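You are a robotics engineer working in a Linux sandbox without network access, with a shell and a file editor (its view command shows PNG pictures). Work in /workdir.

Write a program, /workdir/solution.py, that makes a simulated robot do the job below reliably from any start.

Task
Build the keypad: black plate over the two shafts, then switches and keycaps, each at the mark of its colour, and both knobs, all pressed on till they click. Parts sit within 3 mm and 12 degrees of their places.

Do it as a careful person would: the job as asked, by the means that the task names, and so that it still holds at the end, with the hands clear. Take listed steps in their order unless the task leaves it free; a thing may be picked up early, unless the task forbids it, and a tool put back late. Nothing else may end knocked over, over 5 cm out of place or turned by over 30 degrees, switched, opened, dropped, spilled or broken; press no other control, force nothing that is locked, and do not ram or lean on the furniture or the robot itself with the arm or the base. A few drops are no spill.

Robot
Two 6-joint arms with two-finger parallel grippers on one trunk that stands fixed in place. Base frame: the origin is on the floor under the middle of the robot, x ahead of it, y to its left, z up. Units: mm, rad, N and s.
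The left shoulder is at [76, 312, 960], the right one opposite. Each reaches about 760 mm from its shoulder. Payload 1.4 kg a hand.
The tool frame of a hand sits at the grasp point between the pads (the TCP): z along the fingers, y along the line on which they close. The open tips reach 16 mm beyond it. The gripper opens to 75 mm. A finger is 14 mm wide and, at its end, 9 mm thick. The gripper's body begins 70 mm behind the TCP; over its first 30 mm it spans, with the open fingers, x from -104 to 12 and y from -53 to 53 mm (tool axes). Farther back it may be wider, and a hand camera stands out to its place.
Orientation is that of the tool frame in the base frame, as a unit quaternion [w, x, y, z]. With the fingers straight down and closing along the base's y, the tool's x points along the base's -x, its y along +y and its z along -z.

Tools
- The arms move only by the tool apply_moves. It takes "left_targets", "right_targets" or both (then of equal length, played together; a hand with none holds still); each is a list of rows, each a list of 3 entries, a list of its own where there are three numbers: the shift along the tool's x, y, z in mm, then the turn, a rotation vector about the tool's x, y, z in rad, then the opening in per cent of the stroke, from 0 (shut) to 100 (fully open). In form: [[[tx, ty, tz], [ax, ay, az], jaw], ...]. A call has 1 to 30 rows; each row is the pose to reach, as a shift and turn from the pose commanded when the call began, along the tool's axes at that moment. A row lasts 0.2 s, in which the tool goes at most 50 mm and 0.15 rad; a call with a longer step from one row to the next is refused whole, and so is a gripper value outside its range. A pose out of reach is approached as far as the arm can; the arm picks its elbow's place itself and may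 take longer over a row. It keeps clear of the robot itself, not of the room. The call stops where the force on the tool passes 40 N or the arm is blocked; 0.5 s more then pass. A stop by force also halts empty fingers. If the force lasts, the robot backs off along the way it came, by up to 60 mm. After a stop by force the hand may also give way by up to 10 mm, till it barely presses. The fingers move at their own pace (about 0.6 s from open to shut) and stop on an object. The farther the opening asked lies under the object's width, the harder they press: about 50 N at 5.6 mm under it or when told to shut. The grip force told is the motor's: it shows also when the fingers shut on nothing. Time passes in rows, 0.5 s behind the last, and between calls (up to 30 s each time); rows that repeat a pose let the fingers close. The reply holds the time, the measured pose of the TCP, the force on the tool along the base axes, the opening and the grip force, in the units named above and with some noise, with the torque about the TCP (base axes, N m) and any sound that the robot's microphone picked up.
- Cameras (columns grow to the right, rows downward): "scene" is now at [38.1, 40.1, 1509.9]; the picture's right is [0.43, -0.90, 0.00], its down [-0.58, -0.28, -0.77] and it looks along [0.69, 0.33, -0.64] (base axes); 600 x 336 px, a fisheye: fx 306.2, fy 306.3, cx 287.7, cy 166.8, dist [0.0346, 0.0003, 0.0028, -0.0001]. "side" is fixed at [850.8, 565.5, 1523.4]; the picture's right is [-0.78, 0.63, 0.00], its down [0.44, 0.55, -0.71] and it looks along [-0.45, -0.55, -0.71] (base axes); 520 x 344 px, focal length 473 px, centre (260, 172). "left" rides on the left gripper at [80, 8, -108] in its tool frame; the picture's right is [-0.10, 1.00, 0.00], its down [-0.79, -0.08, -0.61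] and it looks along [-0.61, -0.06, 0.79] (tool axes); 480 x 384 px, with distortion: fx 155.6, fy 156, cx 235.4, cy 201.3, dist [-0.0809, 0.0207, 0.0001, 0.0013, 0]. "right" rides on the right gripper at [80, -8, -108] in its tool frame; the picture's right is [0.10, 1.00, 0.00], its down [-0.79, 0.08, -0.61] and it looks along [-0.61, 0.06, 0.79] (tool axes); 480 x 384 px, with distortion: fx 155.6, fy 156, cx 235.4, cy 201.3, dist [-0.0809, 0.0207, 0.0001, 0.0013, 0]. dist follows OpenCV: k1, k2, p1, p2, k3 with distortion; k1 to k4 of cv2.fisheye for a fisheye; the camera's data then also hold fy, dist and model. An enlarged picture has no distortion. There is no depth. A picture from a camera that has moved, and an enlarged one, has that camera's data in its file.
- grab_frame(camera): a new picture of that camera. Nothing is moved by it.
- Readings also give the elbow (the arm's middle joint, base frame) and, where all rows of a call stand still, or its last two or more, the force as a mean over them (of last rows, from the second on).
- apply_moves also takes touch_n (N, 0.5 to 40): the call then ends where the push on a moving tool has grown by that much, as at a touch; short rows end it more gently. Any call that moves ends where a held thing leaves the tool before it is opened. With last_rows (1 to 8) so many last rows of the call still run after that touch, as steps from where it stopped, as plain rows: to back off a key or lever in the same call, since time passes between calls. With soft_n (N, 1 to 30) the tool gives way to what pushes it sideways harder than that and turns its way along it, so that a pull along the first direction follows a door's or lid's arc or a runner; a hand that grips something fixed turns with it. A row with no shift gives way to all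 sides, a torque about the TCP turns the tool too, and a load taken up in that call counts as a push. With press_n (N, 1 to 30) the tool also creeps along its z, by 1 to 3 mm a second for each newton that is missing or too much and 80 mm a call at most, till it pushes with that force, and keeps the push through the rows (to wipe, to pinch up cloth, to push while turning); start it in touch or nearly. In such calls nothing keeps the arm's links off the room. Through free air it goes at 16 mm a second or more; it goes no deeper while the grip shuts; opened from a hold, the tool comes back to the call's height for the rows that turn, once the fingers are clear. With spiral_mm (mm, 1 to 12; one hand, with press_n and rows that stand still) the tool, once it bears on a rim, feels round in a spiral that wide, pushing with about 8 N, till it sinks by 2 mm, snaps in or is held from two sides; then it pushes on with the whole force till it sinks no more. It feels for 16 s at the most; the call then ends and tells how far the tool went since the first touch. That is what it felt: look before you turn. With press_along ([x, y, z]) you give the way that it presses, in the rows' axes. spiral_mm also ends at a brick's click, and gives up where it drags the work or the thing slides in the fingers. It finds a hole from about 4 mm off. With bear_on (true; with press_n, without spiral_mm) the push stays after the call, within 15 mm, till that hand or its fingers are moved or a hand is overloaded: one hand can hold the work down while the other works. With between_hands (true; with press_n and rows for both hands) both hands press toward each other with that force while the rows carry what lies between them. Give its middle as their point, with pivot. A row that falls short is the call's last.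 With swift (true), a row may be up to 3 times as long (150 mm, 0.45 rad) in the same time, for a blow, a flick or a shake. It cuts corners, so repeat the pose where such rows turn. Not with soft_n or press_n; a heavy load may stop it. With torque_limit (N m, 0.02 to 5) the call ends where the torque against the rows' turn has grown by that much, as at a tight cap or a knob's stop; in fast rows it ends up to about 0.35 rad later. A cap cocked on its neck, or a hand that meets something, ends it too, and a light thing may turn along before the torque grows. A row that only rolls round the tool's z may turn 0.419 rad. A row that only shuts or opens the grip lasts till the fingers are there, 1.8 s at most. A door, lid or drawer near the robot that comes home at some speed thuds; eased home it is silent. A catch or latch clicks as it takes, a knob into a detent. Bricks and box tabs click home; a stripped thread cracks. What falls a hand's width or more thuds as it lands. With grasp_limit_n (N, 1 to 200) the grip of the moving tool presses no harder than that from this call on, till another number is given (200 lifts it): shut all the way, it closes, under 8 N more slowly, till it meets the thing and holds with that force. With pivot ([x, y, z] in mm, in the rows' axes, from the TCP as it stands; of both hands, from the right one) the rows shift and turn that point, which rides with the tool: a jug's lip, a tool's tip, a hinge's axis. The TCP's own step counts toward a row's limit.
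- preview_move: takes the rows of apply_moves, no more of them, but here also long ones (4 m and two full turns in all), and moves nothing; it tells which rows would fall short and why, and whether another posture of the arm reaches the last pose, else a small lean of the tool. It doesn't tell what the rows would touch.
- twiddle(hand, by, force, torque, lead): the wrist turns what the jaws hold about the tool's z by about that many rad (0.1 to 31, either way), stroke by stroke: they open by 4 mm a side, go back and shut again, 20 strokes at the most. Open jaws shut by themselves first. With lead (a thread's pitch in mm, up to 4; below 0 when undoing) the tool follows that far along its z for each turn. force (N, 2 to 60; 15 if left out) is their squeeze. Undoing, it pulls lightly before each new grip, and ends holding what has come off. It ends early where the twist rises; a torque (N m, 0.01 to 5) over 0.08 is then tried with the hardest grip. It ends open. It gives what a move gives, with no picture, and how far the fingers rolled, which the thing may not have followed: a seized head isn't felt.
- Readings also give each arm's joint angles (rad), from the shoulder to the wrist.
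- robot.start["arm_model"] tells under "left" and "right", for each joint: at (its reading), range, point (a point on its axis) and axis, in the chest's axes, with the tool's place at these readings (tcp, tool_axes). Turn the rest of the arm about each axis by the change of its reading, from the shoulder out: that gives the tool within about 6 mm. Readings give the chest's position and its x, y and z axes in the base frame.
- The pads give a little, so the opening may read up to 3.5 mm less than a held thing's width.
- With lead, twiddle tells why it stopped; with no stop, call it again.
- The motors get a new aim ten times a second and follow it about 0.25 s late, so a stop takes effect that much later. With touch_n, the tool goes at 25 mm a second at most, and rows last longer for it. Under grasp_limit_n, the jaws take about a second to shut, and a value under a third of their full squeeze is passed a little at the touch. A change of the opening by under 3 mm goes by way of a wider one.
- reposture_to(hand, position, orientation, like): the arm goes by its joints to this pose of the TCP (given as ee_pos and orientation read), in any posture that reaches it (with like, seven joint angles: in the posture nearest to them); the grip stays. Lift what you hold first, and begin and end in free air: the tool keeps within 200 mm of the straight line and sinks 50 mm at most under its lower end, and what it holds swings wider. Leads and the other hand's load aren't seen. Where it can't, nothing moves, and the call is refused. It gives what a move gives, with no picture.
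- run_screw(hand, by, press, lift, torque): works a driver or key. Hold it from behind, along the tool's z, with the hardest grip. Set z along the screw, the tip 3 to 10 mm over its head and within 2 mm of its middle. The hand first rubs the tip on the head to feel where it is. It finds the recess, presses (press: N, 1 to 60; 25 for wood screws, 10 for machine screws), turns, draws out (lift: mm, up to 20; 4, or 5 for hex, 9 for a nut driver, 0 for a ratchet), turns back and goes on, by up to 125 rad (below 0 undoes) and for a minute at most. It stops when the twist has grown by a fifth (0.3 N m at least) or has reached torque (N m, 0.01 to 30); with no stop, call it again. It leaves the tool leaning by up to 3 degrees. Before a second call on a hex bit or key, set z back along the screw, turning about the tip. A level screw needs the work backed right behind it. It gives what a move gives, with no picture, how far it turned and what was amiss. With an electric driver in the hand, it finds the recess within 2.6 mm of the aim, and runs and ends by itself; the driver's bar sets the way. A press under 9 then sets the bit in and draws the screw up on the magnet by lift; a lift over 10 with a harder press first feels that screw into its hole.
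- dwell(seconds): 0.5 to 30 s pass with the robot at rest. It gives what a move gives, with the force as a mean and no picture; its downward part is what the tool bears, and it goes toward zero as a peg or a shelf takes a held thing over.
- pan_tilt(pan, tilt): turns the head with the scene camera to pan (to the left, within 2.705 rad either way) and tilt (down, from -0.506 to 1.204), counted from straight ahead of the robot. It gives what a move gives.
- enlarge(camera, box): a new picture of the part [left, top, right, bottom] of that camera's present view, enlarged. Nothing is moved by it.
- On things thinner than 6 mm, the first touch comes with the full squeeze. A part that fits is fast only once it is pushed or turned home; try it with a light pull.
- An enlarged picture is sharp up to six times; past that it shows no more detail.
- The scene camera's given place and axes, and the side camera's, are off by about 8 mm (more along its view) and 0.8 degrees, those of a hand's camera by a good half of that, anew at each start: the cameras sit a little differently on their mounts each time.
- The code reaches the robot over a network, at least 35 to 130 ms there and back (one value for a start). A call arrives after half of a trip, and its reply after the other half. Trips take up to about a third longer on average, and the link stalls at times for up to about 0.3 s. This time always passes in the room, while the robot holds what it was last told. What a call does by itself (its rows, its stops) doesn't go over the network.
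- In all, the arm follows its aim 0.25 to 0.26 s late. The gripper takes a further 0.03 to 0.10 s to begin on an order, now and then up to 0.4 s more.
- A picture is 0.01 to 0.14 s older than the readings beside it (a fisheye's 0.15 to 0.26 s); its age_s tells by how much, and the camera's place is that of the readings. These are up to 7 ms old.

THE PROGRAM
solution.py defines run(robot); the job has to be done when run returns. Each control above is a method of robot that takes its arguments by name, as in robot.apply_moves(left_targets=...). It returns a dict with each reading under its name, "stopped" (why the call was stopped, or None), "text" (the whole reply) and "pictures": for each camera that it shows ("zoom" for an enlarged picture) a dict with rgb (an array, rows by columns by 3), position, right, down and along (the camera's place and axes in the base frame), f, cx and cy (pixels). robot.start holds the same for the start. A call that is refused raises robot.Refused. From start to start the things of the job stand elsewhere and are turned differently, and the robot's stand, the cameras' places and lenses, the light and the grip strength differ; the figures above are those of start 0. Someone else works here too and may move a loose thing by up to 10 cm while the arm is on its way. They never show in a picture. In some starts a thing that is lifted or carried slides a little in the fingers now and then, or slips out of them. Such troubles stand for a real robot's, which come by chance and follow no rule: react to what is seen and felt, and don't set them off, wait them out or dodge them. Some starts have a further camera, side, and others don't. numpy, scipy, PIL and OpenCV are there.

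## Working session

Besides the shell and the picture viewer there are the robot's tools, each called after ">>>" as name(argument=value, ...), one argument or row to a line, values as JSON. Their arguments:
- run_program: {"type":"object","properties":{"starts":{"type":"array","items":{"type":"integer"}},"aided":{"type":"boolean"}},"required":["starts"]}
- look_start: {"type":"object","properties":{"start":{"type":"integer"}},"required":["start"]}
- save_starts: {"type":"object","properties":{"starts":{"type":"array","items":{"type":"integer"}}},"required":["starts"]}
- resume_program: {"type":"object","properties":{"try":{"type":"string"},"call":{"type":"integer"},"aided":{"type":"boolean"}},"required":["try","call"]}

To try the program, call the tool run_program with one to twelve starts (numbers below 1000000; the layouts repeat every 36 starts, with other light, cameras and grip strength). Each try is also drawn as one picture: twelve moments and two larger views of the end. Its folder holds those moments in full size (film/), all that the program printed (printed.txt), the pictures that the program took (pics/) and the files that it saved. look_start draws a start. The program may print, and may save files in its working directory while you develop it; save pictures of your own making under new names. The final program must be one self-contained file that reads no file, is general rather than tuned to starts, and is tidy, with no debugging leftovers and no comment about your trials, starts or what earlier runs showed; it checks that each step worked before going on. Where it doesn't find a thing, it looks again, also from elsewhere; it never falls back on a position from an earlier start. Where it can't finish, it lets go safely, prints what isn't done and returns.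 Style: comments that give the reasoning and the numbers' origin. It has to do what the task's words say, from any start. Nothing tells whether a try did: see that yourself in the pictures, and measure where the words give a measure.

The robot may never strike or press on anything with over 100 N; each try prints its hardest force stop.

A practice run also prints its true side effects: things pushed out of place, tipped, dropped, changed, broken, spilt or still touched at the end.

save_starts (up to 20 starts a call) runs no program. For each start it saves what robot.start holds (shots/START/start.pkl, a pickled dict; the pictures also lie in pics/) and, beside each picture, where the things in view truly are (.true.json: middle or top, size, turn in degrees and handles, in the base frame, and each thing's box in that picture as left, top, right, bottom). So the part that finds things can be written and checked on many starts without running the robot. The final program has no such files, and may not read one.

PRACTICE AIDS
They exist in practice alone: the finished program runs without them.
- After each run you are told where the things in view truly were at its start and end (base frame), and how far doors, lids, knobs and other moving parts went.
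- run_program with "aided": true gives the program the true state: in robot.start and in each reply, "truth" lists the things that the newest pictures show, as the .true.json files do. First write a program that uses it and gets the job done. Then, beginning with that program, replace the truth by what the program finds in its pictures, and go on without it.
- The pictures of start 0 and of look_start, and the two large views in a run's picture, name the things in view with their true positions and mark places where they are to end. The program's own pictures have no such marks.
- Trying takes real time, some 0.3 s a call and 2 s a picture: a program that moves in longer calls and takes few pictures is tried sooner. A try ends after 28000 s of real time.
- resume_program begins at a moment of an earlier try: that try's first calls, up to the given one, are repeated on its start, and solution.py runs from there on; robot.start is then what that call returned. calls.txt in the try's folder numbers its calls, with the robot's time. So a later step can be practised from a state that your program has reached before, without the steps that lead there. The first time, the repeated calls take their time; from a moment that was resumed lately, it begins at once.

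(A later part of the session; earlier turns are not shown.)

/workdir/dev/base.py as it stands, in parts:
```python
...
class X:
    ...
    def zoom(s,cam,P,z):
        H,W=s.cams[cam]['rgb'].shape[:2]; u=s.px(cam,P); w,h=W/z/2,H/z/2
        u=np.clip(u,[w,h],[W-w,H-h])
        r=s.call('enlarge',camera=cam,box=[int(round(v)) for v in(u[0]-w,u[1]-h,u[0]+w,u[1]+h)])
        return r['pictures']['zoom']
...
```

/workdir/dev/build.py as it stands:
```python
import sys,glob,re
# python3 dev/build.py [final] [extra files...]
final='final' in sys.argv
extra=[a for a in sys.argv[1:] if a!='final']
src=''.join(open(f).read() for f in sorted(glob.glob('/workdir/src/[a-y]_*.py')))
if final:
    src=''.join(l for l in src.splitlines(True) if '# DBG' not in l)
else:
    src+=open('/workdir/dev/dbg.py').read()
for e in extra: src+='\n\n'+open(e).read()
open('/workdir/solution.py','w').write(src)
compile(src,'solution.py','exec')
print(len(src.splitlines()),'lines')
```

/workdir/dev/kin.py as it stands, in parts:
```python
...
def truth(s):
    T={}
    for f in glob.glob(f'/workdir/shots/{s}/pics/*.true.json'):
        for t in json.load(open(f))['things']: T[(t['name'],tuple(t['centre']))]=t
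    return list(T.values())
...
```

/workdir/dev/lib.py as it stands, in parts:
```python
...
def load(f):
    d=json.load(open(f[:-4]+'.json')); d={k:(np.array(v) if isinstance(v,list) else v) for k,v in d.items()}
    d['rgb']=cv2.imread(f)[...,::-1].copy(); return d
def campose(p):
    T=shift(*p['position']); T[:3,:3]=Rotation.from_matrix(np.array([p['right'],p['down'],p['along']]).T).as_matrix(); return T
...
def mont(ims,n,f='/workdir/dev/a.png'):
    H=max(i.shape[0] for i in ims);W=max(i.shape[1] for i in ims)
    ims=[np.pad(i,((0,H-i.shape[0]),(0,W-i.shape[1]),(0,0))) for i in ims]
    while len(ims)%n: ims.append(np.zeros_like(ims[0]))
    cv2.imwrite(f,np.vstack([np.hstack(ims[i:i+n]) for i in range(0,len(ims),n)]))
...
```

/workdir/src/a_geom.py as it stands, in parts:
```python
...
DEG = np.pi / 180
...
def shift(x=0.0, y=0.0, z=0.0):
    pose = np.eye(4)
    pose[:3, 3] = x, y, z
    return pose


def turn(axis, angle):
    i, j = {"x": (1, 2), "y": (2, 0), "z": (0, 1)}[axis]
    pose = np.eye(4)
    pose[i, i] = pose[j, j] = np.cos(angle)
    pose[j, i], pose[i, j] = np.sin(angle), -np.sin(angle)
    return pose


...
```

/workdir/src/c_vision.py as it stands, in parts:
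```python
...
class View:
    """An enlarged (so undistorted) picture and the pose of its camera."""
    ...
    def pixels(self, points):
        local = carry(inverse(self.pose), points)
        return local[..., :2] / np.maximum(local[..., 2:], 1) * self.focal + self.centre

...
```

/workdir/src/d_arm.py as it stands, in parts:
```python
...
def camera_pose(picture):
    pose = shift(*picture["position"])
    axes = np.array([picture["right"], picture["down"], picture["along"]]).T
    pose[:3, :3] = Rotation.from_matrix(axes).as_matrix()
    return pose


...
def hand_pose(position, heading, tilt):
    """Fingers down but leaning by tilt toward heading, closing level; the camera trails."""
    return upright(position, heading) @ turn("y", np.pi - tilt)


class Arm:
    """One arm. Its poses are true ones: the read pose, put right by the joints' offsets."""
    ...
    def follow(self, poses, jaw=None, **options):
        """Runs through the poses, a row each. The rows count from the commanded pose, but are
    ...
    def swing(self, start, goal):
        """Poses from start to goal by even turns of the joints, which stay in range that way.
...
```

View /workdir/dev/a.png

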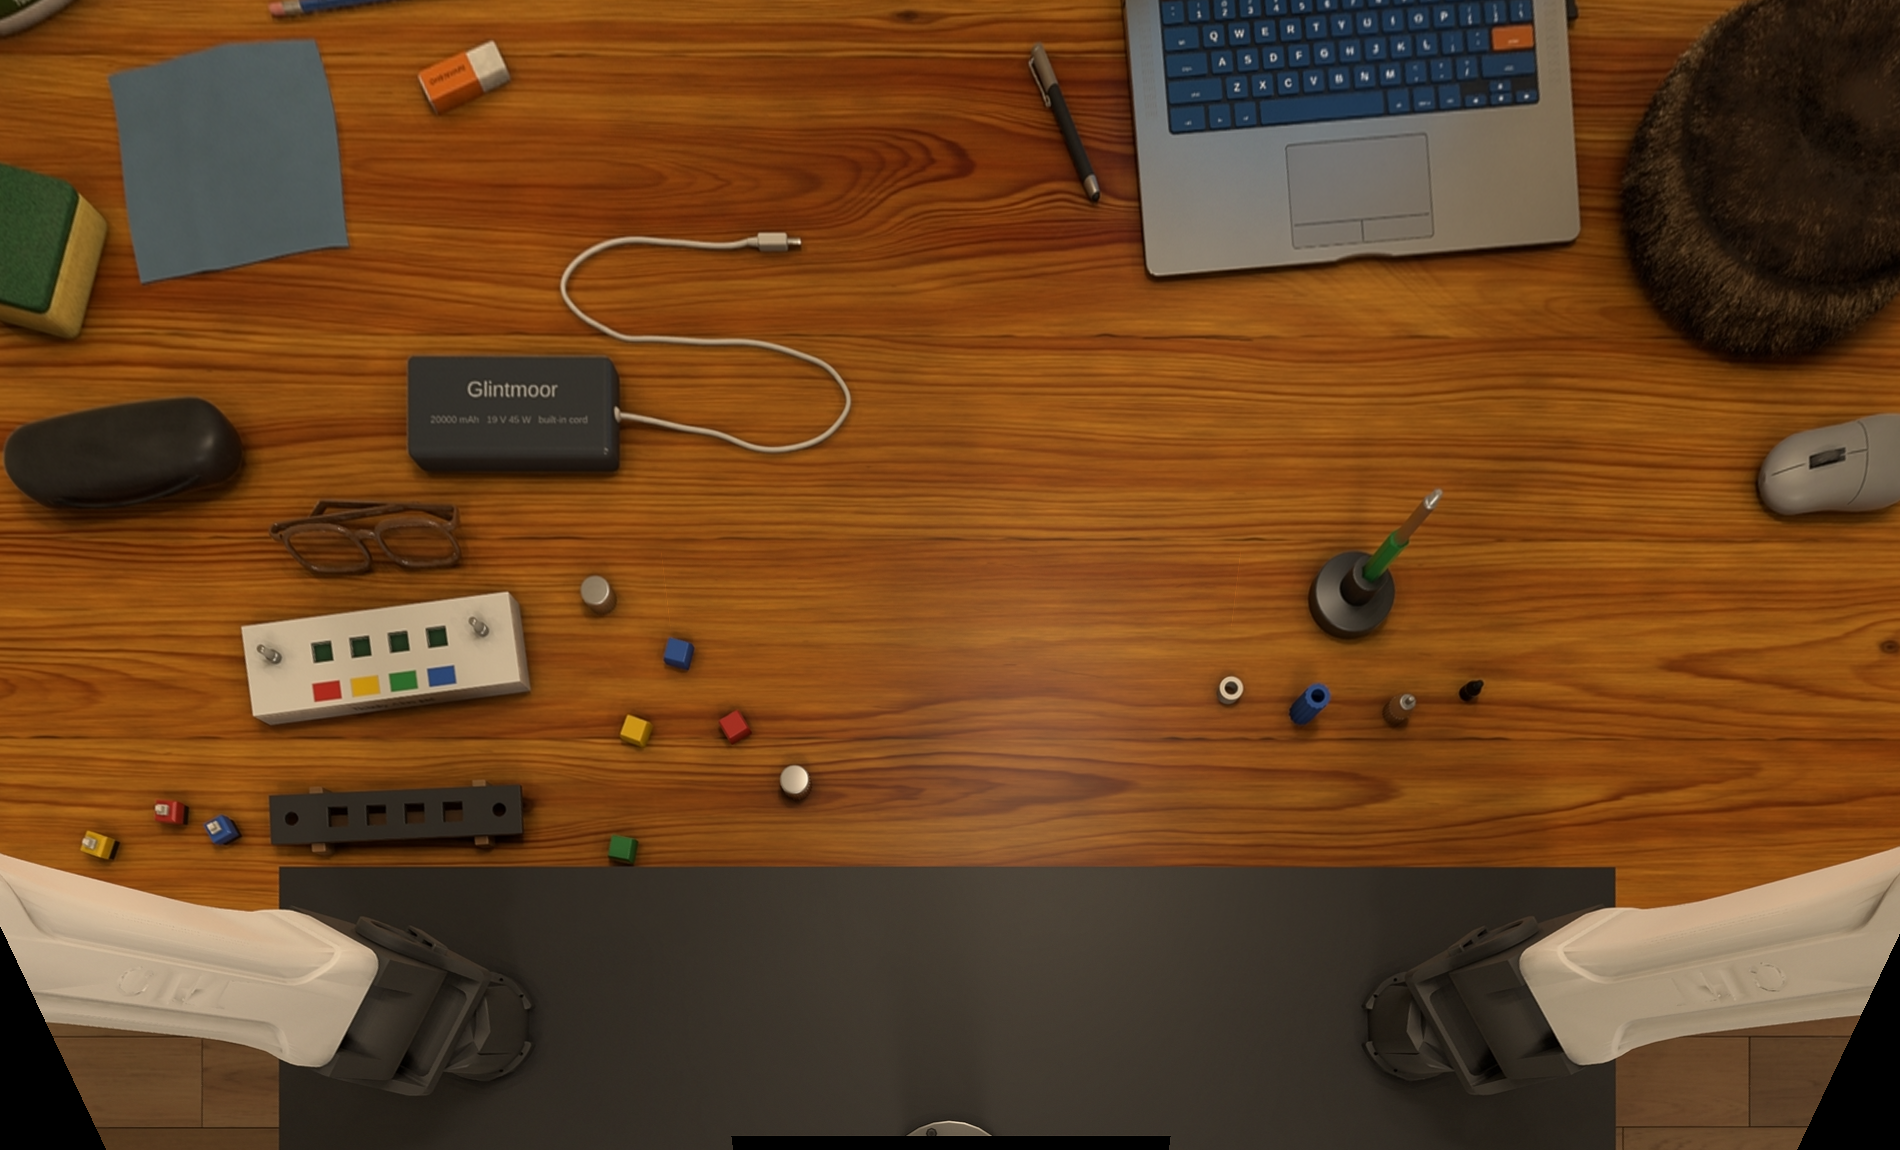

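```bash
cd /workdir; cat > dev/t16.py <<'EOF'
exec(open('/workdir/dev/lib.py').read())
ims=[]
for s in (13,2):
    p=load(f'runs/014_start{s}/pics/000_side.png') if os.path.exists(f'runs/014_start{s}/pics/000_side.png') else None
    if p is None: continue
    v=View(p,campose(p)); im=cv2.resize(p['rgb'][...,::-1],None,fx=2,fy=2,interpolation=cv2.INTER_CUBIC); im=(255*(im/255)**.6).astype(np.uint8)
    for z,col in((850,(0,255,0)),(790,(0,255,255))):
        u=v.pixels([[-30,440,z],[150,440,z],[150,-440,z]])*2
        cv2.polylines(im,[u.astype(np.int32)],False,col,1)
    ims.append(im)
cv2.imwrite('dev/a.png',np.vstack(ims))
EOF
python3 dev/t16.py; python3 - <<'EOF'
import sys; sys.path.insert(0,'/workdir/dev')
from kin import *
for s in range(36):
    n=[(t['name'],t['centre'][:2],t['yaw']) for t in truth(s) if t['centre'][0]<215 and t['name']!='plate rest']
    f=[(t['name'],t['centre'][:2]) for t in truth(s) if t['name'].split()[-1] in('switch','keycap','knob','plate') and min(np.hypot(t['centre'][0]-60,t['centre'][1]-y) for y in(300,-300))>640]
    if n or f: print(s,n,f, len([t for t in truth(s) if t['name'].split()[-1] in('switch','keycap','knob','plate')]))
EOF
```

```text
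2 [('black switch plate', [188.0, 405.0], -89.0), ('green key switch', [188.0, 548.0], 59.0), ('blue key switch', [203.0, 610.0], 63.0)] [] 11
8 [('green keycap', [210.0, -125.0], -103.0)] [] 11
9 [('red keycap', [209.0, -70.0], 33.0), ('blue keycap', [196.0, -196.0], -115.0)] [] 11
10 [] [('yellow key switch', [682.0, 38.0])] 11
11 [('green keycap', [194.0, -242.0], -28.0)] [] 11
12 [('green keycap', [205.0, -97.0], 162.0)] [('red key switch', [641.0, -2.0])] 11
13 [('yellow key switch', [198.0, 628.0], -19.0), ('green key switch', [156.0, 441.0], -54.0), ('blue key switch', [209.0, 537.0], -151.0), ('green keycap', [196.0, 243.0], -11.0)] [] 11
14 [] [('yellow key switch', [704.0, 115.0])] 11
16 [] [('yellow key switch', [634.0, -4.0])] 11
19 [] [('yellow key switch', [720.0, 73.0])] 11
23 [] [('yellow key switch', [707.0, 74.0])] 11
25 [] [('silver knob', [645.0, -40.0])] 11
26 [] [('red key switch', [661.0, 38.0])] 11
28 [] [('yellow key switch', [644.0, 19.0])] 11
29 [('green keycap', [203.0, -229.0], -136.0), ('silver knob', [186.0, -368.0], -122.0)] [] 11
30 [('green keycap', [197.0, -127.0], 88.0)] [('yellow key switch', [649.0, 0.0])] 11
31 [] [('red key switch', [628.0, 5.0])] 11
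34 [('blue key switch', [213.0, 574.0], -95.0)] [] 11
35 [('blue key switch', [212.0, 364.0], -47.0), ('red keycap', [211.0, 0.0], -102.0)] [] 11
```

View /workdir/dev/a.png

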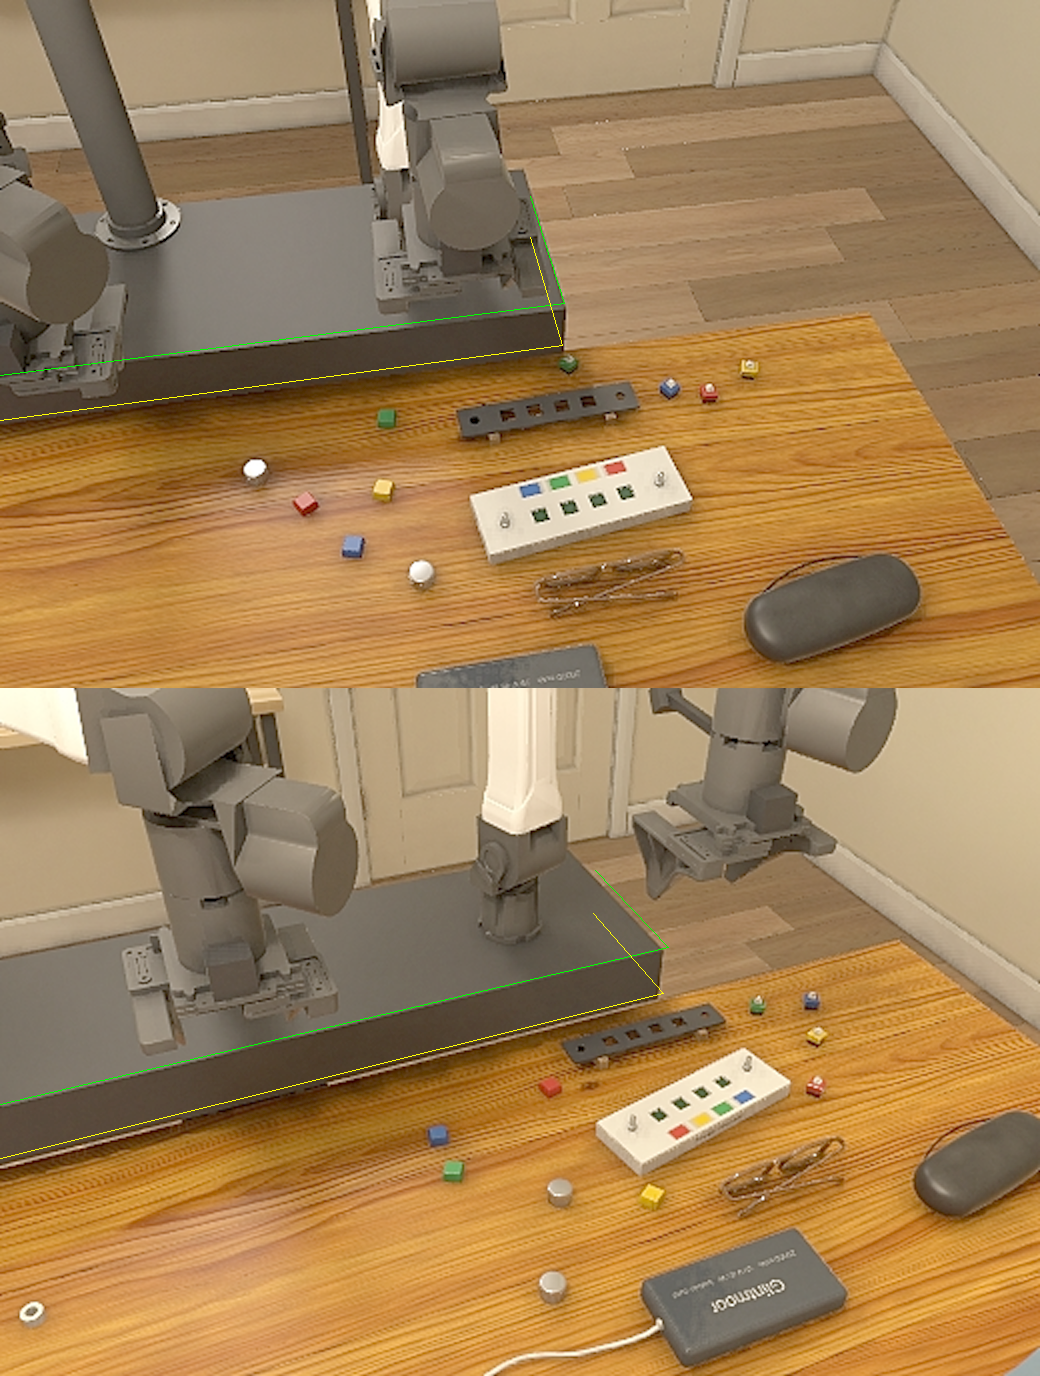

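```bash
cd /workdir; cat > dev/x5.py <<'EOF'
def run(robot):
    for h in ("left", "right"):
        arm = Arm(robot, h); s = arm.side
        P = hand_pose([135, 580 * s, 1050], 75 * s * DEG, 5 * DEG)
        arm.follow(arm.swing(arm.pose, P) + [P])
    r = robot.pan_tilt(pan=0.0, tilt=1.1)
    for y in (40, 165):
        for x in (48, 208, 368):
            robot.enlarge(camera="scene", box=[x, y, x + 160, y + 120])
EOF
python3 dev/build.py dev/x5.py
```

```text
598 lines
```

>>> run_program(
  starts=[36,74,115,153,190,230,271,311,349,389,431,456],
  aided=true,
)

```text
start 36: the program ran to its end; ended at 11 s after 9 calls; force stops 0; side effects: none; picture: runs/015_start36/film.png
truly, at the start (base frame, mm): keypad case middle [586.0, 129.0, 778.0], turned -88.0 degrees; black switch plate middle [435.0, 64.0, 774.0], turned -98.0 degrees; red key switch middle [487.0, 219.0, 771.0], turned 105.0 degrees; yellow key switch middle [516.0, 176.0, 771.0], turned -143.0 degrees; green key switch middle [442.0, 195.0, 771.0], turned -37.0 degrees; blue key switch middle [519.0, 290.0, 771.0], turned 125.0 degrees; red keycap middle [439.0, -148.0, 765.0], turned 131.0 degrees; yellow keycap middle [503.0, 18.0, 765.0], turned 168.0 degrees; green keycap middle [540.0, -179.0, 765.0], turned -52.0 degrees; blue keycap middle [536.0, -30.0, 765.0], turned -82.0 degrees; silver knob middle [605.0, -14.0, 768.0], turned -107.0 degrees; silver knob middle [494.0, -64.0, 768.0], turned -86.0 degrees; plate rest middle [435.0, 64.0, 766.0], turned -98.0 degrees; folded glasses middle [678.0, 120.0, 781.0], turned -86.0 degrees
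truly, at the end (base frame, mm): keypad case middle [586.0, 129.0, 778.0], turned -88.0 degrees; black switch plate middle [435.0, 64.0, 774.0], turned -98.0 degrees; red key switch middle [487.0, 219.0, 771.0], turned 105.0 degrees; yellow key switch middle [516.0, 176.0, 771.0], turned -143.0 degrees; green key switch middle [442.0, 195.0, 771.0], turned -37.0 degrees; blue key switch middle [519.0, 290.0, 771.0], turned 125.0 degrees; red keycap middle [439.0, -148.0, 765.0], turned 131.0 degrees; yellow keycap middle [503.0, 18.0, 765.0], turned 168.0 degrees; green keycap middle [540.0, -179.0, 765.0], turned -52.0 degrees; blue keycap middle [536.0, -30.0, 765.0], turned -82.0 degrees; silver knob middle [605.0, -14.0, 768.0], turned -107.0 degrees; silver knob middle [494.0, -64.0, 768.0], turned -86.0 degrees

start 74: the program ran to its end; ended at 12 s after 9 calls; force stops 0; side effects: none; picture: runs/015_start74/film.png
truly, at the start (base frame, mm): keypad case middle [310.0, 396.0, 778.0], turned 103.0 degrees; black switch plate middle [188.0, 405.0, 774.0], turned -89.0 degrees; red key switch middle [326.0, 528.0, 771.0], turned 127.0 degrees; yellow key switch middle [259.0, 577.0, 771.0], turned -67.0 degrees; green key switch middle [188.0, 548.0, 771.0], turned 59.0 degrees; blue key switch middle [203.0, 610.0, 771.0], turned 63.0 degrees; red keycap middle [222.0, 279.0, 765.0], turned -79.0 degrees; yellow keycap middle [392.0, 305.0, 765.0], turned 125.0 degrees; green keycap middle [295.0, 150.0, 765.0], turned 62.0 degrees; blue keycap middle [246.0, 151.0, 765.0], turned -99.0 degrees; silver knob middle [358.0, 229.0, 768.0], turned -93.0 degrees; silver knob middle [449.0, 182.0, 768.0], turned 60.0 degrees; plate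 rest middle [188.0, 405.0, 766.0], turned -89.0 degrees; folded glasses middle [428.0, 420.0, 781.0], turned -86.0 degrees; power bank middle [515.0, 320.0, 772.0], turned -90.0 degrees; green stylus middle [385.0, -300.0, 830.0], turned -90.0 degrees
truly, at the end (base frame, mm): keypad case middle [310.0, 396.0, 778.0], turned 103.0 degrees; black switch plate middle [188.0, 405.0, 774.0], turned -89.0 degrees; red key switch middle [326.0, 528.0, 771.0], turned 127.0 degrees; yellow key switch middle [259.0, 577.0, 771.0], turned -67.0 degrees; green key switch middle [188.0, 548.0, 771.0], turned 59.0 degrees; blue key switch middle [203.0, 610.0, 771.0], turned 63.0 degrees; red keycap middle [222.0, 279.0, 765.0], turned -79.0 degrees; yellow keycap middle [392.0, 305.0, 765.0], turned 125.0 degrees; green keycap middle [295.0, 150.0, 765.0], turned 62.0 degrees; blue keycap middle [246.0, 151.0, 765.0], turned -99.0 degrees; silver knob middle [358.0, 229.0, 768.0], turned -93.0 degrees; silver knob middle [449.0, 182.0, 768.0], turned 60.0 degrees; plate rest middle [188.0, 405.0, 766.0], turned -89.0 degrees; folded glasses middle [428.0, 420.0, 781.0], turned -86.0 degrees; green stylus middle [385.0, -300.0, 830.0], turned -90.0 degrees; glasses case middle [480.0, 600.0, 780.0], turned -80.0 degrees

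start 115: the program ran to its end; ended at 10 s after 9 calls; force stops 0; side effects: none; picture: runs/015_start115/film.png
truly, at the start (base frame, mm): keypad case middle [490.0, 48.0, 778.0], turned -86.0 degrees; black switch plate middle [410.0, 50.0, 774.0], turned -90.0 degrees; red key switch middle [418.0, 195.0, 771.0], turned 90.0 degrees; yellow key switch middle [450.0, 243.0, 771.0], turned 48.0 degrees; green key switch middle [356.0, 154.0, 771.0], turned -34.0 degrees; blue key switch middle [408.0, 267.0, 771.0], turned -9.0 degrees; red keycap middle [385.0, -98.0, 765.0], turned 155.0 degrees; yellow keycap middle [362.0, -48.0, 765.0], turned -44.0 degrees; green keycap middle [436.0, -204.0, 765.0], turned -96.0 degrees; blue keycap middle [559.0, -206.0, 765.0], turned -159.0 degrees; silver knob middle [555.0, -104.0, 768.0], turned 15.0 degrees; silver knob middle [669.0, -138.0, 768.0], turned -114.0 degrees; plate rest middle [410.0, 50.0, 766.0], turned -90.0 degrees; green stylus middle [585.0, -650.0, 830.0], turned -90.0 degrees; folded glasses middle [628.0, 70.0, 781.0], turned -86.0 degrees; round holder middle [585.0, -650.0, 780.0], turned -90.0 degrees
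truly, at the end (base frame, mm): keypad case middle [490.0, 48.0, 778.0], turned -86.0 degrees; black switch plate middle [410.0, 50.0, 774.0], turned -90.0 degrees; red key switch middle [418.0, 195.0, 771.0], turned 90.0 degrees; yellow key switch middle [450.0, 243.0, 771.0], turned 48.0 degrees; green key switch middle [356.0, 154.0, 771.0], turned -34.0 degrees; blue key switch middle [408.0, 267.0, 771.0], turned -9.0 degrees; red keycap middle [385.0, -98.0, 765.0], turned 155.0 degrees; yellow keycap middle [362.0, -48.0, 765.0], turned -44.0 degrees; green keycap middle [436.0, -204.0, 765.0], turned -96.0 degrees; blue keycap middle [559.0, -206.0, 765.0], turned -159.0 degrees; silver knob middle [555.0, -104.0, 768.0], turned 15.0 degrees; silver knob middle [669.0, -138.0, 768.0], turned -114.0 degrees

start 153: the program ran to its end; ended at 11 s after 9 calls; force stops 0; side effects: none; picture: runs/015_start153/film.png
truly, at the start (base frame, mm): keypad case middle [394.0, -66.0, 778.0], turned -141.0 degrees; black switch plate middle [295.0, 26.0, 774.0], turned -139.0 degrees; red key switch middle [551.0, 84.0, 771.0], turned -86.0 degrees; yellow key switch middle [495.0, 106.0, 771.0], turned 47.0 degrees; green key switch middle [497.0, 162.0, 771.0], turned 32.0 degrees; blue key switch middle [518.0, 132.0, 771.0], turned 154.0 degrees; red keycap middle [209.0, -70.0, 765.0], turned 33.0 degrees; yellow keycap middle [291.0, -215.0, 765.0], turned -9.0 degrees; green keycap middle [216.0, -241.0, 765.0], turned -154.0 degrees; blue keycap middle [196.0, -196.0, 765.0], turned -115.0 degrees; silver knob middle [401.0, -203.0, 768.0], turned -98.0 degrees; silver knob middle [305.0, -291.0, 768.0], turned -44.0 degrees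; folded glasses middle [494.0, -112.0, 781.0], turned -131.0 degrees; power bank middle [484.0, -244.0, 772.0], turned -135.0 degrees; plate rest middle [295.0, 26.0, 766.0], turned -139.0 degrees; charging cord middle [429.0, -381.0, 762.0]
truly, at the end (base frame, mm): keypad case middle [394.0, -66.0, 778.0], turned -141.0 degrees; black switch plate middle [295.0, 26.0, 774.0], turned -139.0 degrees; red key switch middle [551.0, 84.0, 771.0], turned -86.0 degrees; yellow key switch middle [495.0, 106.0, 771.0], turned 47.0 degrees; green key switch middle [497.0, 162.0, 771.0], turned 32.0 degrees; blue key switch middle [518.0, 132.0, 771.0], turned 154.0 degrees; red keycap middle [209.0, -70.0, 765.0], turned 33.0 degrees; yellow keycap middle [291.0, -215.0, 765.0], turned -9.0 degrees; green keycap middle [216.0, -241.0, 765.0], turned -154.0 degrees; blue keycap middle [196.0, -196.0, 765.0], turned -115.0 degrees; silver knob middle [401.0, -203.0, 768.0], turned -98.0 degrees; silver knob middle [305.0, -291.0, 768.0], turned -44.0 degrees; green stylus middle [-46.0, -590.0, 830.0], turned -135.0 degrees; round holder middle [-46.0, -590.0, 780.0], turned -135.0 degrees; trackpad middle [162.0, -807.0, 768.0], slid to -0.0 (shut 0.0, open 1.0); left ctrl key middle [289.0, -751.0, 771.0], slid to -0.0 (shut 0.0, open 1.0)
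truly, parts that move: left ctrl key slides from 0 (shut) to 1 (open) mm: -0 at the start, -0 to -0 on the way, -0 at the end; trackpad slides from 0 (shut) to 1 (open) mm: -0 at the start, -0 to -0 on the way, -0 at the end

start 190: the program ran to its end; ended at 10 s after 9 calls; force stops 0; side effects: none; picture: runs/015_start190/film.png
truly, at the start (base frame, mm): keypad case middle [502.0, -76.0, 778.0], turned 42.0 degrees; black switch plate middle [415.0, 9.0, 774.0], turned -133.0 degrees; red key switch middle [617.0, 5.0, 771.0], turned -45.0 degrees; yellow key switch middle [682.0, 38.0, 771.0], turned -142.0 degrees; green key switch middle [586.0, 93.0, 771.0], turned 87.0 degrees; blue key switch middle [528.0, 160.0, 771.0], turned -119.0 degrees; red keycap middle [329.0, -78.0, 765.0], turned 171.0 degrees; yellow keycap middle [364.0, -193.0, 765.0], turned 4.0 degrees; green keycap middle [307.0, -268.0, 765.0], turned -105.0 degrees; blue keycap middle [299.0, -213.0, 765.0], turned 43.0 degrees; silver knob middle [431.0, -233.0, 768.0], turned 156.0 degrees; silver knob middle [441.0, -287.0, 768.0], turned -48.0 degrees; plate rest middle [415.0, 9.0, 766.0], turned -133.0 degrees; folded glasses middle [600.0, -147.0, 781.0], turned -131.0 degrees; power bank middle [590.0, -279.0, 772.0], turned -135.0 degrees; charging cord middle [535.0, -416.0, 762.0]
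truly, at the end (base frame, mm): keypad case middle [502.0, -76.0, 778.0], turned 42.0 degrees; black switch plate middle [415.0, 9.0, 774.0], turned -133.0 degrees; red key switch middle [617.0, 5.0, 771.0], turned -45.0 degrees; yellow key switch middle [682.0, 38.0, 771.0], turned -142.0 degrees; green key switch middle [586.0, 93.0, 771.0], turned 87.0 degrees; blue key switch middle [528.0, 160.0, 771.0], turned -119.0 degrees; red keycap middle [329.0, -78.0, 765.0], turned 171.0 degrees; yellow keycap middle [364.0, -193.0, 765.0], turned 4.0 degrees; green keycap middle [307.0, -268.0, 765.0], turned -105.0 degrees; blue keycap middle [299.0, -213.0, 765.0], turned 43.0 degrees; silver knob middle [431.0, -233.0, 768.0], turned 156.0 degrees; silver knob middle [441.0, -287.0, 768.0], turned -48.0 degrees; green stylus middle [60.0, -626.0, 830.0], turned -135.0 degrees; round holder middle [60.0, -626.0, 780.0], turned -135.0 degrees; trackpad middle [268.0, -842.0, 768.0], slid to -0.0 (shut 0.0, open 1.0); left ctrl key middle [395.0, -787.0, 771.0], slid to -0.0 (shut 0.0, open 1.0)
truly, parts that move: trackpad slides from 0 (shut) to 1 (open) mm: -0 at the start, -0 to -0 on the way, -0 at the end; left ctrl key slides from 0 (shut) to 1 (open) mm: -0 at the start, -0 to -0 on the way, -0 at the end

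start 230: the program ran to its end; ended at 11 s after 9 calls; force stops 0; side effects: none; picture: runs/015_start230/film.png
truly, at the start (base frame, mm): keypad case middle [542.0, -72.0, 778.0], turned -134.0 degrees; black switch plate middle [483.0, 11.0, 774.0], turned -116.0 degrees; red key switch middle [602.0, 117.0, 771.0], turned -126.0 degrees; yellow key switch middle [704.0, 115.0, 771.0], turned 88.0 degrees; green key switch middle [561.0, 127.0, 771.0], turned -144.0 degrees; blue key switch middle [590.0, 198.0, 771.0], turned -147.0 degrees; red keycap middle [321.0, -60.0, 765.0], turned 120.0 degrees; yellow keycap middle [407.0, -127.0, 765.0], turned 86.0 degrees; green keycap middle [349.0, -216.0, 765.0], turned -133.0 degrees; blue keycap middle [292.0, -128.0, 765.0], turned -158.0 degrees; silver knob middle [420.0, -210.0, 768.0], turned -56.0 degrees; silver knob middle [278.0, -181.0, 768.0], turned -2.0 degrees; plate rest middle [483.0, 11.0, 766.0], turned -116.0 degrees; power bank middle [626.0, -244.0, 772.0], turned -135.0 degrees; charging cord middle [571.0, -381.0, 762.0]; folded glasses middle [635.0, -112.0, 781.0], turned -131.0 degrees
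truly, at the end (base frame, mm): keypad case middle [542.0, -72.0, 778.0], turned -134.0 degrees; black switch plate middle [483.0, 11.0, 774.0], turned -116.0 degrees; red key switch middle [602.0, 117.0, 771.0], turned -126.0 degrees; yellow key switch middle [704.0, 115.0, 771.0], turned 88.0 degrees; green key switch middle [561.0, 127.0, 771.0], turned -144.0 degrees; blue key switch middle [590.0, 198.0, 771.0], turned -147.0 degrees; red keycap middle [321.0, -60.0, 765.0], turned 120.0 degrees; yellow keycap middle [407.0, -127.0, 765.0], turned 86.0 degrees; green keycap middle [349.0, -216.0, 765.0], turned -133.0 degrees; blue keycap middle [292.0, -128.0, 765.0], turned -158.0 degrees; silver knob middle [420.0, -210.0, 768.0], turned -56.0 degrees; silver knob middle [278.0, -181.0, 768.0], turned -2.0 degrees; green stylus middle [95.0, -590.0, 830.0], turned -135.0 degrees; round holder middle [95.0, -590.0, 780.0], turned -135.0 degrees; trackpad middle [303.0, -807.0, 768.0], slid to -0.0 (shut 0.0, open 1.0); left alt key middle [403.0, -784.0, 771.0], slid to -0.0 (shut 0.0, open 1.0)
truly, parts that move: trackpad slides from 0 (shut) to 1 (open) mm: -0 at the start, -0 to -0 on the way, -0 at the end; left ctrl key slides from 0 (shut) to 1 (open) mm: -0 at the start, -0 to -0 on the way, -0 at the end; left alt key slides from 0 (shut) to 1 (open) mm: -0 at the start, -0 to -0 on the way, -0 at the end

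start 271: the program ran to its end; ended at 10 s after 9 calls; force stops 0; side effects: none; picture: runs/015_start271/film.png
truly, at the start (base frame, mm): keypad case middle [534.0, -37.0, 778.0], turned -129.0 degrees; black switch plate middle [449.0, 36.0, 774.0], turned -129.0 degrees; red key switch middle [610.0, 101.0, 771.0], turned 21.0 degrees; yellow key switch middle [720.0, 73.0, 771.0], turned 74.0 degrees; green key switch middle [539.0, 160.0, 771.0], turned 119.0 degrees; blue key switch middle [572.0, 124.0, 771.0], turned -179.0 degrees; red keycap middle [371.0, -158.0, 765.0], turned -163.0 degrees; yellow keycap middle [414.0, -143.0, 765.0], turned 97.0 degrees; green keycap middle [389.0, -105.0, 765.0], turned -123.0 degrees; blue keycap middle [434.0, -218.0, 765.0], turned 123.0 degrees; silver knob middle [515.0, -200.0, 768.0], turned -58.0 degrees; silver knob middle [347.0, -209.0, 768.0], turned 146.0 degrees; plate rest middle [449.0, 36.0, 766.0], turned -129.0 degrees; power bank middle [626.0, -244.0, 772.0], turned -135.0 degrees; folded glasses middle [635.0, -112.0, 781.0], turned -131.0 degrees; charging cord middle [571.0, -381.0, 762.0]
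truly, at the end (base frame, mm): keypad case middle [534.0, -37.0, 778.0], turned -129.0 degrees; black switch plate middle [449.0, 36.0, 774.0], turned -129.0 degrees; red key switch middle [610.0, 101.0, 771.0], turned 21.0 degrees; yellow key switch middle [720.0, 73.0, 771.0], turned 74.0 degrees; green key switch middle [539.0, 160.0, 771.0], turned 119.0 degrees; blue key switch middle [572.0, 124.0, 771.0], turned -179.0 degrees; red keycap middle [371.0, -158.0, 765.0], turned -163.0 degrees; yellow keycap middle [414.0, -143.0, 765.0], turned 97.0 degrees; green keycap middle [389.0, -105.0, 765.0], turned -123.0 degrees; blue keycap middle [434.0, -218.0, 765.0], turned 123.0 degrees; silver knob middle [515.0, -200.0, 768.0], turned -58.0 degrees; silver knob middle [347.0, -209.0, 768.0], turned 146.0 degrees; green stylus middle [95.0, -590.0, 830.0], turned -135.0 degrees; round holder middle [95.0, -590.0, 780.0], turned -135.0 degrees; trackpad middle [303.0, -807.0, 768.0], slid to -0.0 (shut 0.0, open 1.0); left alt key middle [403.0, -784.0, 771.0], slid to -0.0 (shut 0.0, open 1.0)
truly, parts that move: trackpad slides from 0 (shut) to 1 (open) mm: -0 at the start, -0 to -0 on the way, -0 at the end; left ctrl key slides from 0 (shut) to 1 (open) mm: -0 at the start, -0 to -0 on the way, -0 at the end; left alt key slides from 0 (shut) to 1 (open) mm: -0 at the start, -0 to -0 on the way, -0 at the end

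start 311: the program ran to its end; ended at 11 s after 9 calls; force stops 0; side effects: none; picture: runs/015_start311/film.png
truly, at the start (base frame, mm): keypad case middle [485.0, -11.0, 778.0], turned 44.0 degrees; black switch plate middle [431.0, 65.0, 774.0], turned -137.0 degrees; red key switch middle [554.0, -36.0, 771.0], turned -153.0 degrees; yellow key switch middle [707.0, 74.0, 771.0], turned 139.0 degrees; green key switch middle [447.0, 153.0, 771.0], turned 142.0 degrees; blue key switch middle [545.0, 105.0, 771.0], turned 72.0 degrees; red keycap middle [282.0, -26.0, 765.0], turned -118.0 degrees; yellow keycap middle [397.0, -113.0, 765.0], turned -156.0 degrees; green keycap middle [255.0, -84.0, 765.0], turned -92.0 degrees; blue keycap middle [300.0, -129.0, 765.0], turned -169.0 degrees; silver knob middle [481.0, -120.0, 768.0], turned -67.0 degrees; silver knob middle [378.0, -202.0, 768.0], turned 29.0 degrees; plate rest middle [431.0, 65.0, 766.0], turned -137.0 degrees; power bank middle [590.0, -208.0, 772.0], turned -135.0 degrees; folded glasses middle [600.0, -76.0, 781.0], turned -131.0 degrees; charging cord middle [535.0, -345.0, 762.0]
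truly, at the end (base frame, mm): keypad case middle [485.0, -11.0, 778.0], turned 44.0 degrees; black switch plate middle [431.0, 65.0, 774.0], turned -137.0 degrees; red key switch middle [554.0, -36.0, 771.0], turned -153.0 degrees; yellow key switch middle [707.0, 74.0, 771.0], turned 139.0 degrees; green key switch middle [447.0, 153.0, 771.0], turned 142.0 degrees; blue key switch middle [545.0, 105.0, 771.0], turned 72.0 degrees; red keycap middle [282.0, -26.0, 765.0], turned -118.0 degrees; yellow keycap middle [397.0, -113.0, 765.0], turned -156.0 degrees; green keycap middle [255.0, -84.0, 765.0], turned -92.0 degrees; blue keycap middle [300.0, -129.0, 765.0], turned -169.0 degrees; silver knob middle [481.0, -120.0, 768.0], turned -67.0 degrees; silver knob middle [378.0, -202.0, 768.0], turned 29.0 degrees; green stylus middle [60.0, -555.0, 830.0], turned -135.0 degrees; round holder middle [60.0, -555.0, 780.0], turned -135.0 degrees; trackpad middle [268.0, -771.0, 768.0], slid to -0.0 (shut 0.0, open 1.0); left alt key middle [368.0, -749.0, 771.0], slid to -0.0 (shut 0.0, open 1.0)
truly, parts that move: trackpad slides from 0 (shut) to 1 (open) mm: -0 at the start, -0 to -0 on the way, -0 at the end; space bar slides from 0 (shut) to 1 (open) mm: -0 at the start, -0 to -0 on the way, -0 at the end; left alt key slides from 0 (shut) to 1 (open) mm: -0 at the start, -0 to -0 on the way, -0 at the end

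start 349: the program ran to its end; ended at 12 s after 9 calls; force stops 0; side effects: none; picture: runs/015_start349/film.png
truly, at the start (base frame, mm): keypad case middle [527.0, 52.0, 778.0], turned -79.0 degrees; black switch plate middle [407.0, 93.0, 774.0], turned -93.0 degrees; red key switch middle [565.0, 256.0, 771.0], turned -106.0 degrees; yellow key switch middle [475.0, 193.0, 771.0], turned 69.0 degrees; green key switch middle [351.0, 86.0, 771.0], turned 52.0 degrees; blue key switch middle [468.0, 243.0, 771.0], turned -121.0 degrees; red keycap middle [375.0, -101.0, 765.0], turned -111.0 degrees; yellow keycap middle [416.0, -38.0, 765.0], turned -63.0 degrees; green keycap middle [442.0, -160.0, 765.0], turned -76.0 degrees; blue keycap middle [601.0, -184.0, 765.0], turned -167.0 degrees; silver knob middle [645.0, -40.0, 768.0], turned -150.0 degrees; silver knob middle [593.0, -104.0, 768.0], turned 69.0 degrees; plate rest middle [407.0, 93.0, 766.0], turned -93.0 degrees; folded glasses middle [628.0, 70.0, 781.0], turned -86.0 degrees; glasses case middle [680.0, 250.0, 780.0], turned -80.0 degrees
truly, at the end (base frame, mm): keypad case middle [527.0, 52.0, 778.0], turned -79.0 degrees; black switch plate middle [407.0, 93.0, 774.0], turned -93.0 degrees; red key switch middle [565.0, 256.0, 771.0], turned -106.0 degrees; yellow key switch middle [475.0, 193.0, 771.0], turned 69.0 degrees; green key switch middle [351.0, 86.0, 771.0], turned 52.0 degrees; blue key switch middle [468.0, 243.0, 771.0], turned -121.0 degrees; red keycap middle [375.0, -101.0, 765.0], turned -111.0 degrees; yellow keycap middle [416.0, -38.0, 765.0], turned -63.0 degrees; green keycap middle [442.0, -160.0, 765.0], turned -76.0 degrees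; blue keycap middle [601.0, -184.0, 765.0], turned -167.0 degrees; silver knob middle [645.0, -40.0, 768.0], turned -150.0 degrees; silver knob middle [593.0, -104.0, 768.0], turned 69.0 degrees

start 389: the program ran to its end; ended at 10 s after 9 calls; force stops 0; side effects: none; picture: runs/015_start389/film.png
truly, at the start (base frame, mm): keypad case middle [434.0, -152.0, 778.0], turned -140.0 degrees; black switch plate middle [419.0, -35.0, 774.0], turned -129.0 degrees; red key switch middle [572.0, -120.0, 771.0], turned -115.0 degrees; yellow key switch middle [540.0, 41.0, 771.0], turned -119.0 degrees; green key switch middle [503.0, 88.0, 771.0], turned 100.0 degrees; blue key switch middle [395.0, 24.0, 771.0], turned -164.0 degrees; red keycap middle [274.0, -305.0, 765.0], turned -176.0 degrees; yellow keycap middle [425.0, -263.0, 765.0], turned -132.0 degrees; green keycap middle [203.0, -229.0, 765.0], turned -136.0 degrees; blue keycap middle [240.0, -335.0, 765.0], turned -116.0 degrees; silver knob middle [294.0, -140.0, 768.0], turned -29.0 degrees; silver knob middle [186.0, -368.0, 768.0], turned -122.0 degrees; power bank middle [520.0, -350.0, 772.0], turned -135.0 degrees; charging cord middle [464.0, -487.0, 762.0]; folded glasses middle [529.0, -218.0, 781.0], turned -131.0 degrees; charging plug middle [478.0, -582.0, 764.0], turned 135.0 degrees
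truly, at the end (base frame, mm): keypad case middle [434.0, -152.0, 778.0], turned -140.0 degrees; black switch plate middle [419.0, -35.0, 774.0], turned -129.0 degrees; red key switch middle [572.0, -120.0, 771.0], turned -115.0 degrees; yellow key switch middle [540.0, 41.0, 771.0], turned -119.0 degrees; green key switch middle [503.0, 88.0, 771.0], turned 100.0 degrees; blue key switch middle [395.0, 24.0, 771.0], turned -164.0 degrees; red keycap middle [274.0, -305.0, 765.0], turned -176.0 degrees; yellow keycap middle [425.0, -263.0, 765.0], turned -132.0 degrees; green keycap middle [203.0, -229.0, 765.0], turned -136.0 degrees; blue keycap middle [240.0, -335.0, 765.0], turned -116.0 degrees; silver knob middle [294.0, -140.0, 768.0], turned -29.0 degrees; silver knob middle [186.0, -368.0, 768.0], turned -122.0 degrees; green stylus middle [-11.0, -696.0, 830.0], turned -135.0 degrees; round holder middle [-11.0, -697.0, 780.0], turned -135.0 degrees; left ctrl key middle [324.0, -858.0, 771.0], slid to -0.0 (shut 0.0, open 1.0); trackpad middle [197.0, -913.0, 768.0], slid to -0.0 (shut 0.0, open 1.0)
truly, parts that move: trackpad slides from 0 (shut) to 1 (open) mm: -0 at the start, -0 to -0 on the way, -0 at the end; left ctrl key slides from 0 (shut) to 1 (open) mm: -0 at the start, -0 to -0 on the way, -0 at the end

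start 431: the program ran to its end; ended at 11 s after 9 calls; force stops 0; side effects: none; picture: runs/015_start431/film.png
truly, at the start (base frame, mm): keypad case middle [374.0, 209.0, 778.0], turned -86.0 degrees; black switch plate middle [249.0, 192.0, 774.0], turned -89.0 degrees; red key switch middle [385.0, 367.0, 771.0], turned -11.0 degrees; yellow key switch middle [316.0, 374.0, 771.0], turned -87.0 degrees; green key switch middle [324.0, 340.0, 771.0], turned 22.0 degrees; blue key switch middle [213.0, 364.0, 771.0], turned -47.0 degrees; red keycap middle [211.0, 0.0, 765.0], turned -102.0 degrees; yellow keycap middle [438.0, 33.0, 765.0], turned -86.0 degrees; green keycap middle [304.0, 36.0, 765.0], turned -109.0 degrees; blue keycap middle [416.0, -30.0, 765.0], turned -112.0 degrees; silver knob middle [467.0, 105.0, 768.0], turned -105.0 degrees; silver knob middle [495.0, 0.0, 768.0], turned -148.0 degrees; glasses case middle [530.0, 400.0, 780.0], turned -80.0 degrees; plate rest middle [249.0, 192.0, 766.0], turned -89.0 degrees; folded glasses middle [478.0, 220.0, 781.0], turned -86.0 degrees; power bank middle [565.0, 120.0, 772.0], turned -90.0 degrees
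truly, at the end (base frame, mm): keypad case middle [374.0, 209.0, 778.0], turned -86.0 degrees; black switch plate middle [249.0, 192.0, 774.0], turned -89.0 degrees; red key switch middle [385.0, 367.0, 771.0], turned -11.0 degrees; yellow key switch middle [316.0, 374.0, 771.0], turned -87.0 degrees; green key switch middle [324.0, 340.0, 771.0], turned 22.0 degrees; blue key switch middle [213.0, 364.0, 771.0], turned -47.0 degrees; red keycap middle [211.0, 0.0, 765.0], turned -102.0 degrees; yellow keycap middle [438.0, 33.0, 765.0], turned -86.0 degrees; green keycap middle [304.0, 36.0, 765.0], turned -109.0 degrees; blue keycap middle [416.0, -30.0, 765.0], turned -112.0 degrees; silver knob middle [467.0, 105.0, 768.0], turned -105.0 degrees; silver knob middle [495.0, 0.0, 768.0], turned -148.0 degrees; green stylus middle [435.0, -500.0, 830.0], turned -90.0 degrees; round holder middle [435.0, -500.0, 780.0], turned -90.0 degrees

start 456: the program ran to its end; ended at 11 s after 9 calls; force stops 0; side effects: none; picture: runs/015_start456/film.png
truly, at the start (base frame, mm): keypad case middle [576.0, 38.0, 778.0], turned -86.0 degrees; black switch plate middle [438.0, 18.0, 774.0], turned -99.0 degrees; red key switch middle [501.0, 101.0, 771.0], turned 150.0 degrees; yellow key switch middle [492.0, 221.0, 771.0], turned -87.0 degrees; green key switch middle [430.0, 156.0, 771.0], turned 91.0 degrees; blue key switch middle [486.0, 143.0, 771.0], turned -167.0 degrees; red keycap middle [407.0, -116.0, 765.0], turned 110.0 degrees; yellow keycap middle [485.0, -104.0, 765.0], turned -68.0 degrees; green keycap middle [525.0, -155.0, 765.0], turned -37.0 degrees; blue keycap middle [480.0, -260.0, 765.0], turned -93.0 degrees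; silver knob middle [613.0, -105.0, 768.0], turned -169.0 degrees; silver knob middle [662.0, -114.0, 768.0], turned 44.0 degrees; plate rest middle [438.0, 18.0, 766.0], turned -99.0 degrees
truly, at the end (base frame, mm): keypad case middle [576.0, 38.0, 778.0], turned -86.0 degrees; black switch plate middle [438.0, 18.0, 774.0], turned -99.0 degrees; red key switch middle [501.0, 101.0, 771.0], turned 150.0 degrees; yellow key switch middle [492.0, 221.0, 771.0], turned -87.0 degrees; green key switch middle [430.0, 156.0, 771.0], turned 91.0 degrees; blue key switch middle [486.0, 143.0, 771.0], turned -167.0 degrees; red keycap middle [407.0, -116.0, 765.0], turned 110.0 degrees; yellow keycap middle [485.0, -104.0, 765.0], turned -68.0 degrees; green keycap middle [525.0, -155.0, 765.0], turned -37.0 degrees; blue keycap middle [480.0, -260.0, 765.0], turned -93.0 degrees; silver knob middle [613.0, -105.0, 768.0], turned -169.0 degrees; silver knob middle [662.0, -114.0, 768.0], turned 44.0 degrees
```

```bash
cd /workdir; cat > src/e_survey.py <<'EOF'


# ------------------------------------------------------------------ finding the things

def join(pictures):
    """One view straight down from the head, out of its enlarged pictures (1.3 px a mm)."""
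    pose = shift(*pictures[0]["position"]) @ turn("z", -np.pi / 2) @ turn("x", np.pi)
    size, whole = (2000, 1060), {"f": 950.0, "cx": 1000.0, "cy": 1120.0}
    total, weight = 0.0, 1e-6

    def matrix(lens):
        return np.array([[lens["f"], 0, lens["cx"] - 0.5], [0, lens["f"], lens["cy"] - 0.5], [0, 0, 1]])

    for picture in pictures:
        warp = matrix(picture) @ camera_pose(picture)[:3, :3].T @ pose[:3, :3] @ np.linalg.inv(matrix(whole))
        rows, columns = (np.minimum(np.arange(n), np.arange(n)[::-1]) for n in picture["rgb"].shape[:2])
        layers = np.dstack([picture["rgb"], np.minimum.outer(rows, columns)]).astype(np.float32)
        layers = cv2.warpPerspective(layers, warp, size, flags=cv2.INTER_CUBIC | cv2.WARP_INVERSE_MAP)
        inside = layers[..., 3:].clip(0)
        total, weight = total + layers[..., :3] * inside, weight + inside
    return View({**whole, "rgb": (total / weight).clip(0, 255)}, pose)
EOF
cat > dev/t17.py <<'EOF'
exec(open('/workdir/dev/lib.py').read())
import sys; sys.path.insert(0,'dev'); from kin import truth
V={}
for d in sorted(glob.glob('runs/015_start*')):
    s=int(d.split('start')[1]); V[s]=join([load(f) for f in sorted(glob.glob(d+'/pics/*zoom.png'))])
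    v=V[s]; hsv=cv2.cvtColor(v.rgb/255,cv2.COLOR_RGB2HSV); o=f'{s:3d} '
    T=truth(s%36); c=[t for t in T if t['name']=='keypad case'][0]
    u=v.pixels(np.array([[x,y,760] for x in range(200,640,5) for y in range(-250,300,5)],float)).astype(int); w=hsv[u[:,1],u[:,0]]; w=w[(w[:,1]>.4)&(w[:,0]>10)&(w[:,0]<45)]
    o+='wood h%s s%s v%s'%(np.percentile(w[:,0],[1,50,99]).round(0),np.percentile(w[:,1],[2,50]).round(2),np.percentile(w[:,2],[2,50]).round(2))
    for n in('red keycap','yellow keycap','green keycap','blue keycap','silver knob','black switch plate'):
        t=[t for t in T if t['name']==n][0]; u=v.pixels([*t['centre'][:2],t['foot_top_z'][1]]).astype(int)
        o+=' | '+n[:3]
    print(o)
pickle.dump({s:(v.rgb.astype(np.uint8),v.pose) for s,v in V.items()},open('dev/mosaics.pkl','wb'))
ims=[cv2.resize(v.rgb[150:,200:1700,::-1].astype(np.uint8),None,fx=.42,fy=.42,interpolation=cv2.INTER_AREA) for v in V.values()]
mont(ims,3)
EOF
python3 dev/t17.py | cut -c1-70
```

```text
115 wood h[21. 26. 29.] s[0.64 0.86] v[0.17 0.57] | red | yel | gre | 
153 wood h[23. 28. 32.] s[0.57 0.86] v[0.21 0.57] | red | yel | gre | 
190 wood h[22. 28. 31.] s[0.6  0.85] v[0.19 0.45] | red | yel | gre | 
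230 wood h[21. 29. 32.] s[0.57 0.85] v[0.14 0.48] | red | yel | gre | 
271 wood h[22. 28. 31.] s[0.58 0.84] v[0.22 0.53] | red | yel | gre | 
311 wood h[23. 29. 32.] s[0.57 0.84] v[0.19 0.56] | red | yel | gre | 
349 wood h[22. 27. 30.] s[0.63 0.85] v[0.18 0.53] | red | yel | gre | 
 36 wood h[21. 27. 30.] s[0.61 0.83] v[0.19 0.53] | red | yel | gre | 
389 wood h[22. 29. 31.] s[0.6  0.84] v[0.15 0.47] | red | yel | gre | 
431 wood h[21. 27. 31.] s[0.61 0.84] v[0.18 0.58] | red | yel | gre | 
456 wood h[22. 27. 30.] s[0.63 0.82] v[0.22 0.48] | red | yel | gre | 
 74 wood h[21. 27. 31.] s[0.62 0.84] v[0.41 0.62] | red | yel | gre | 
```

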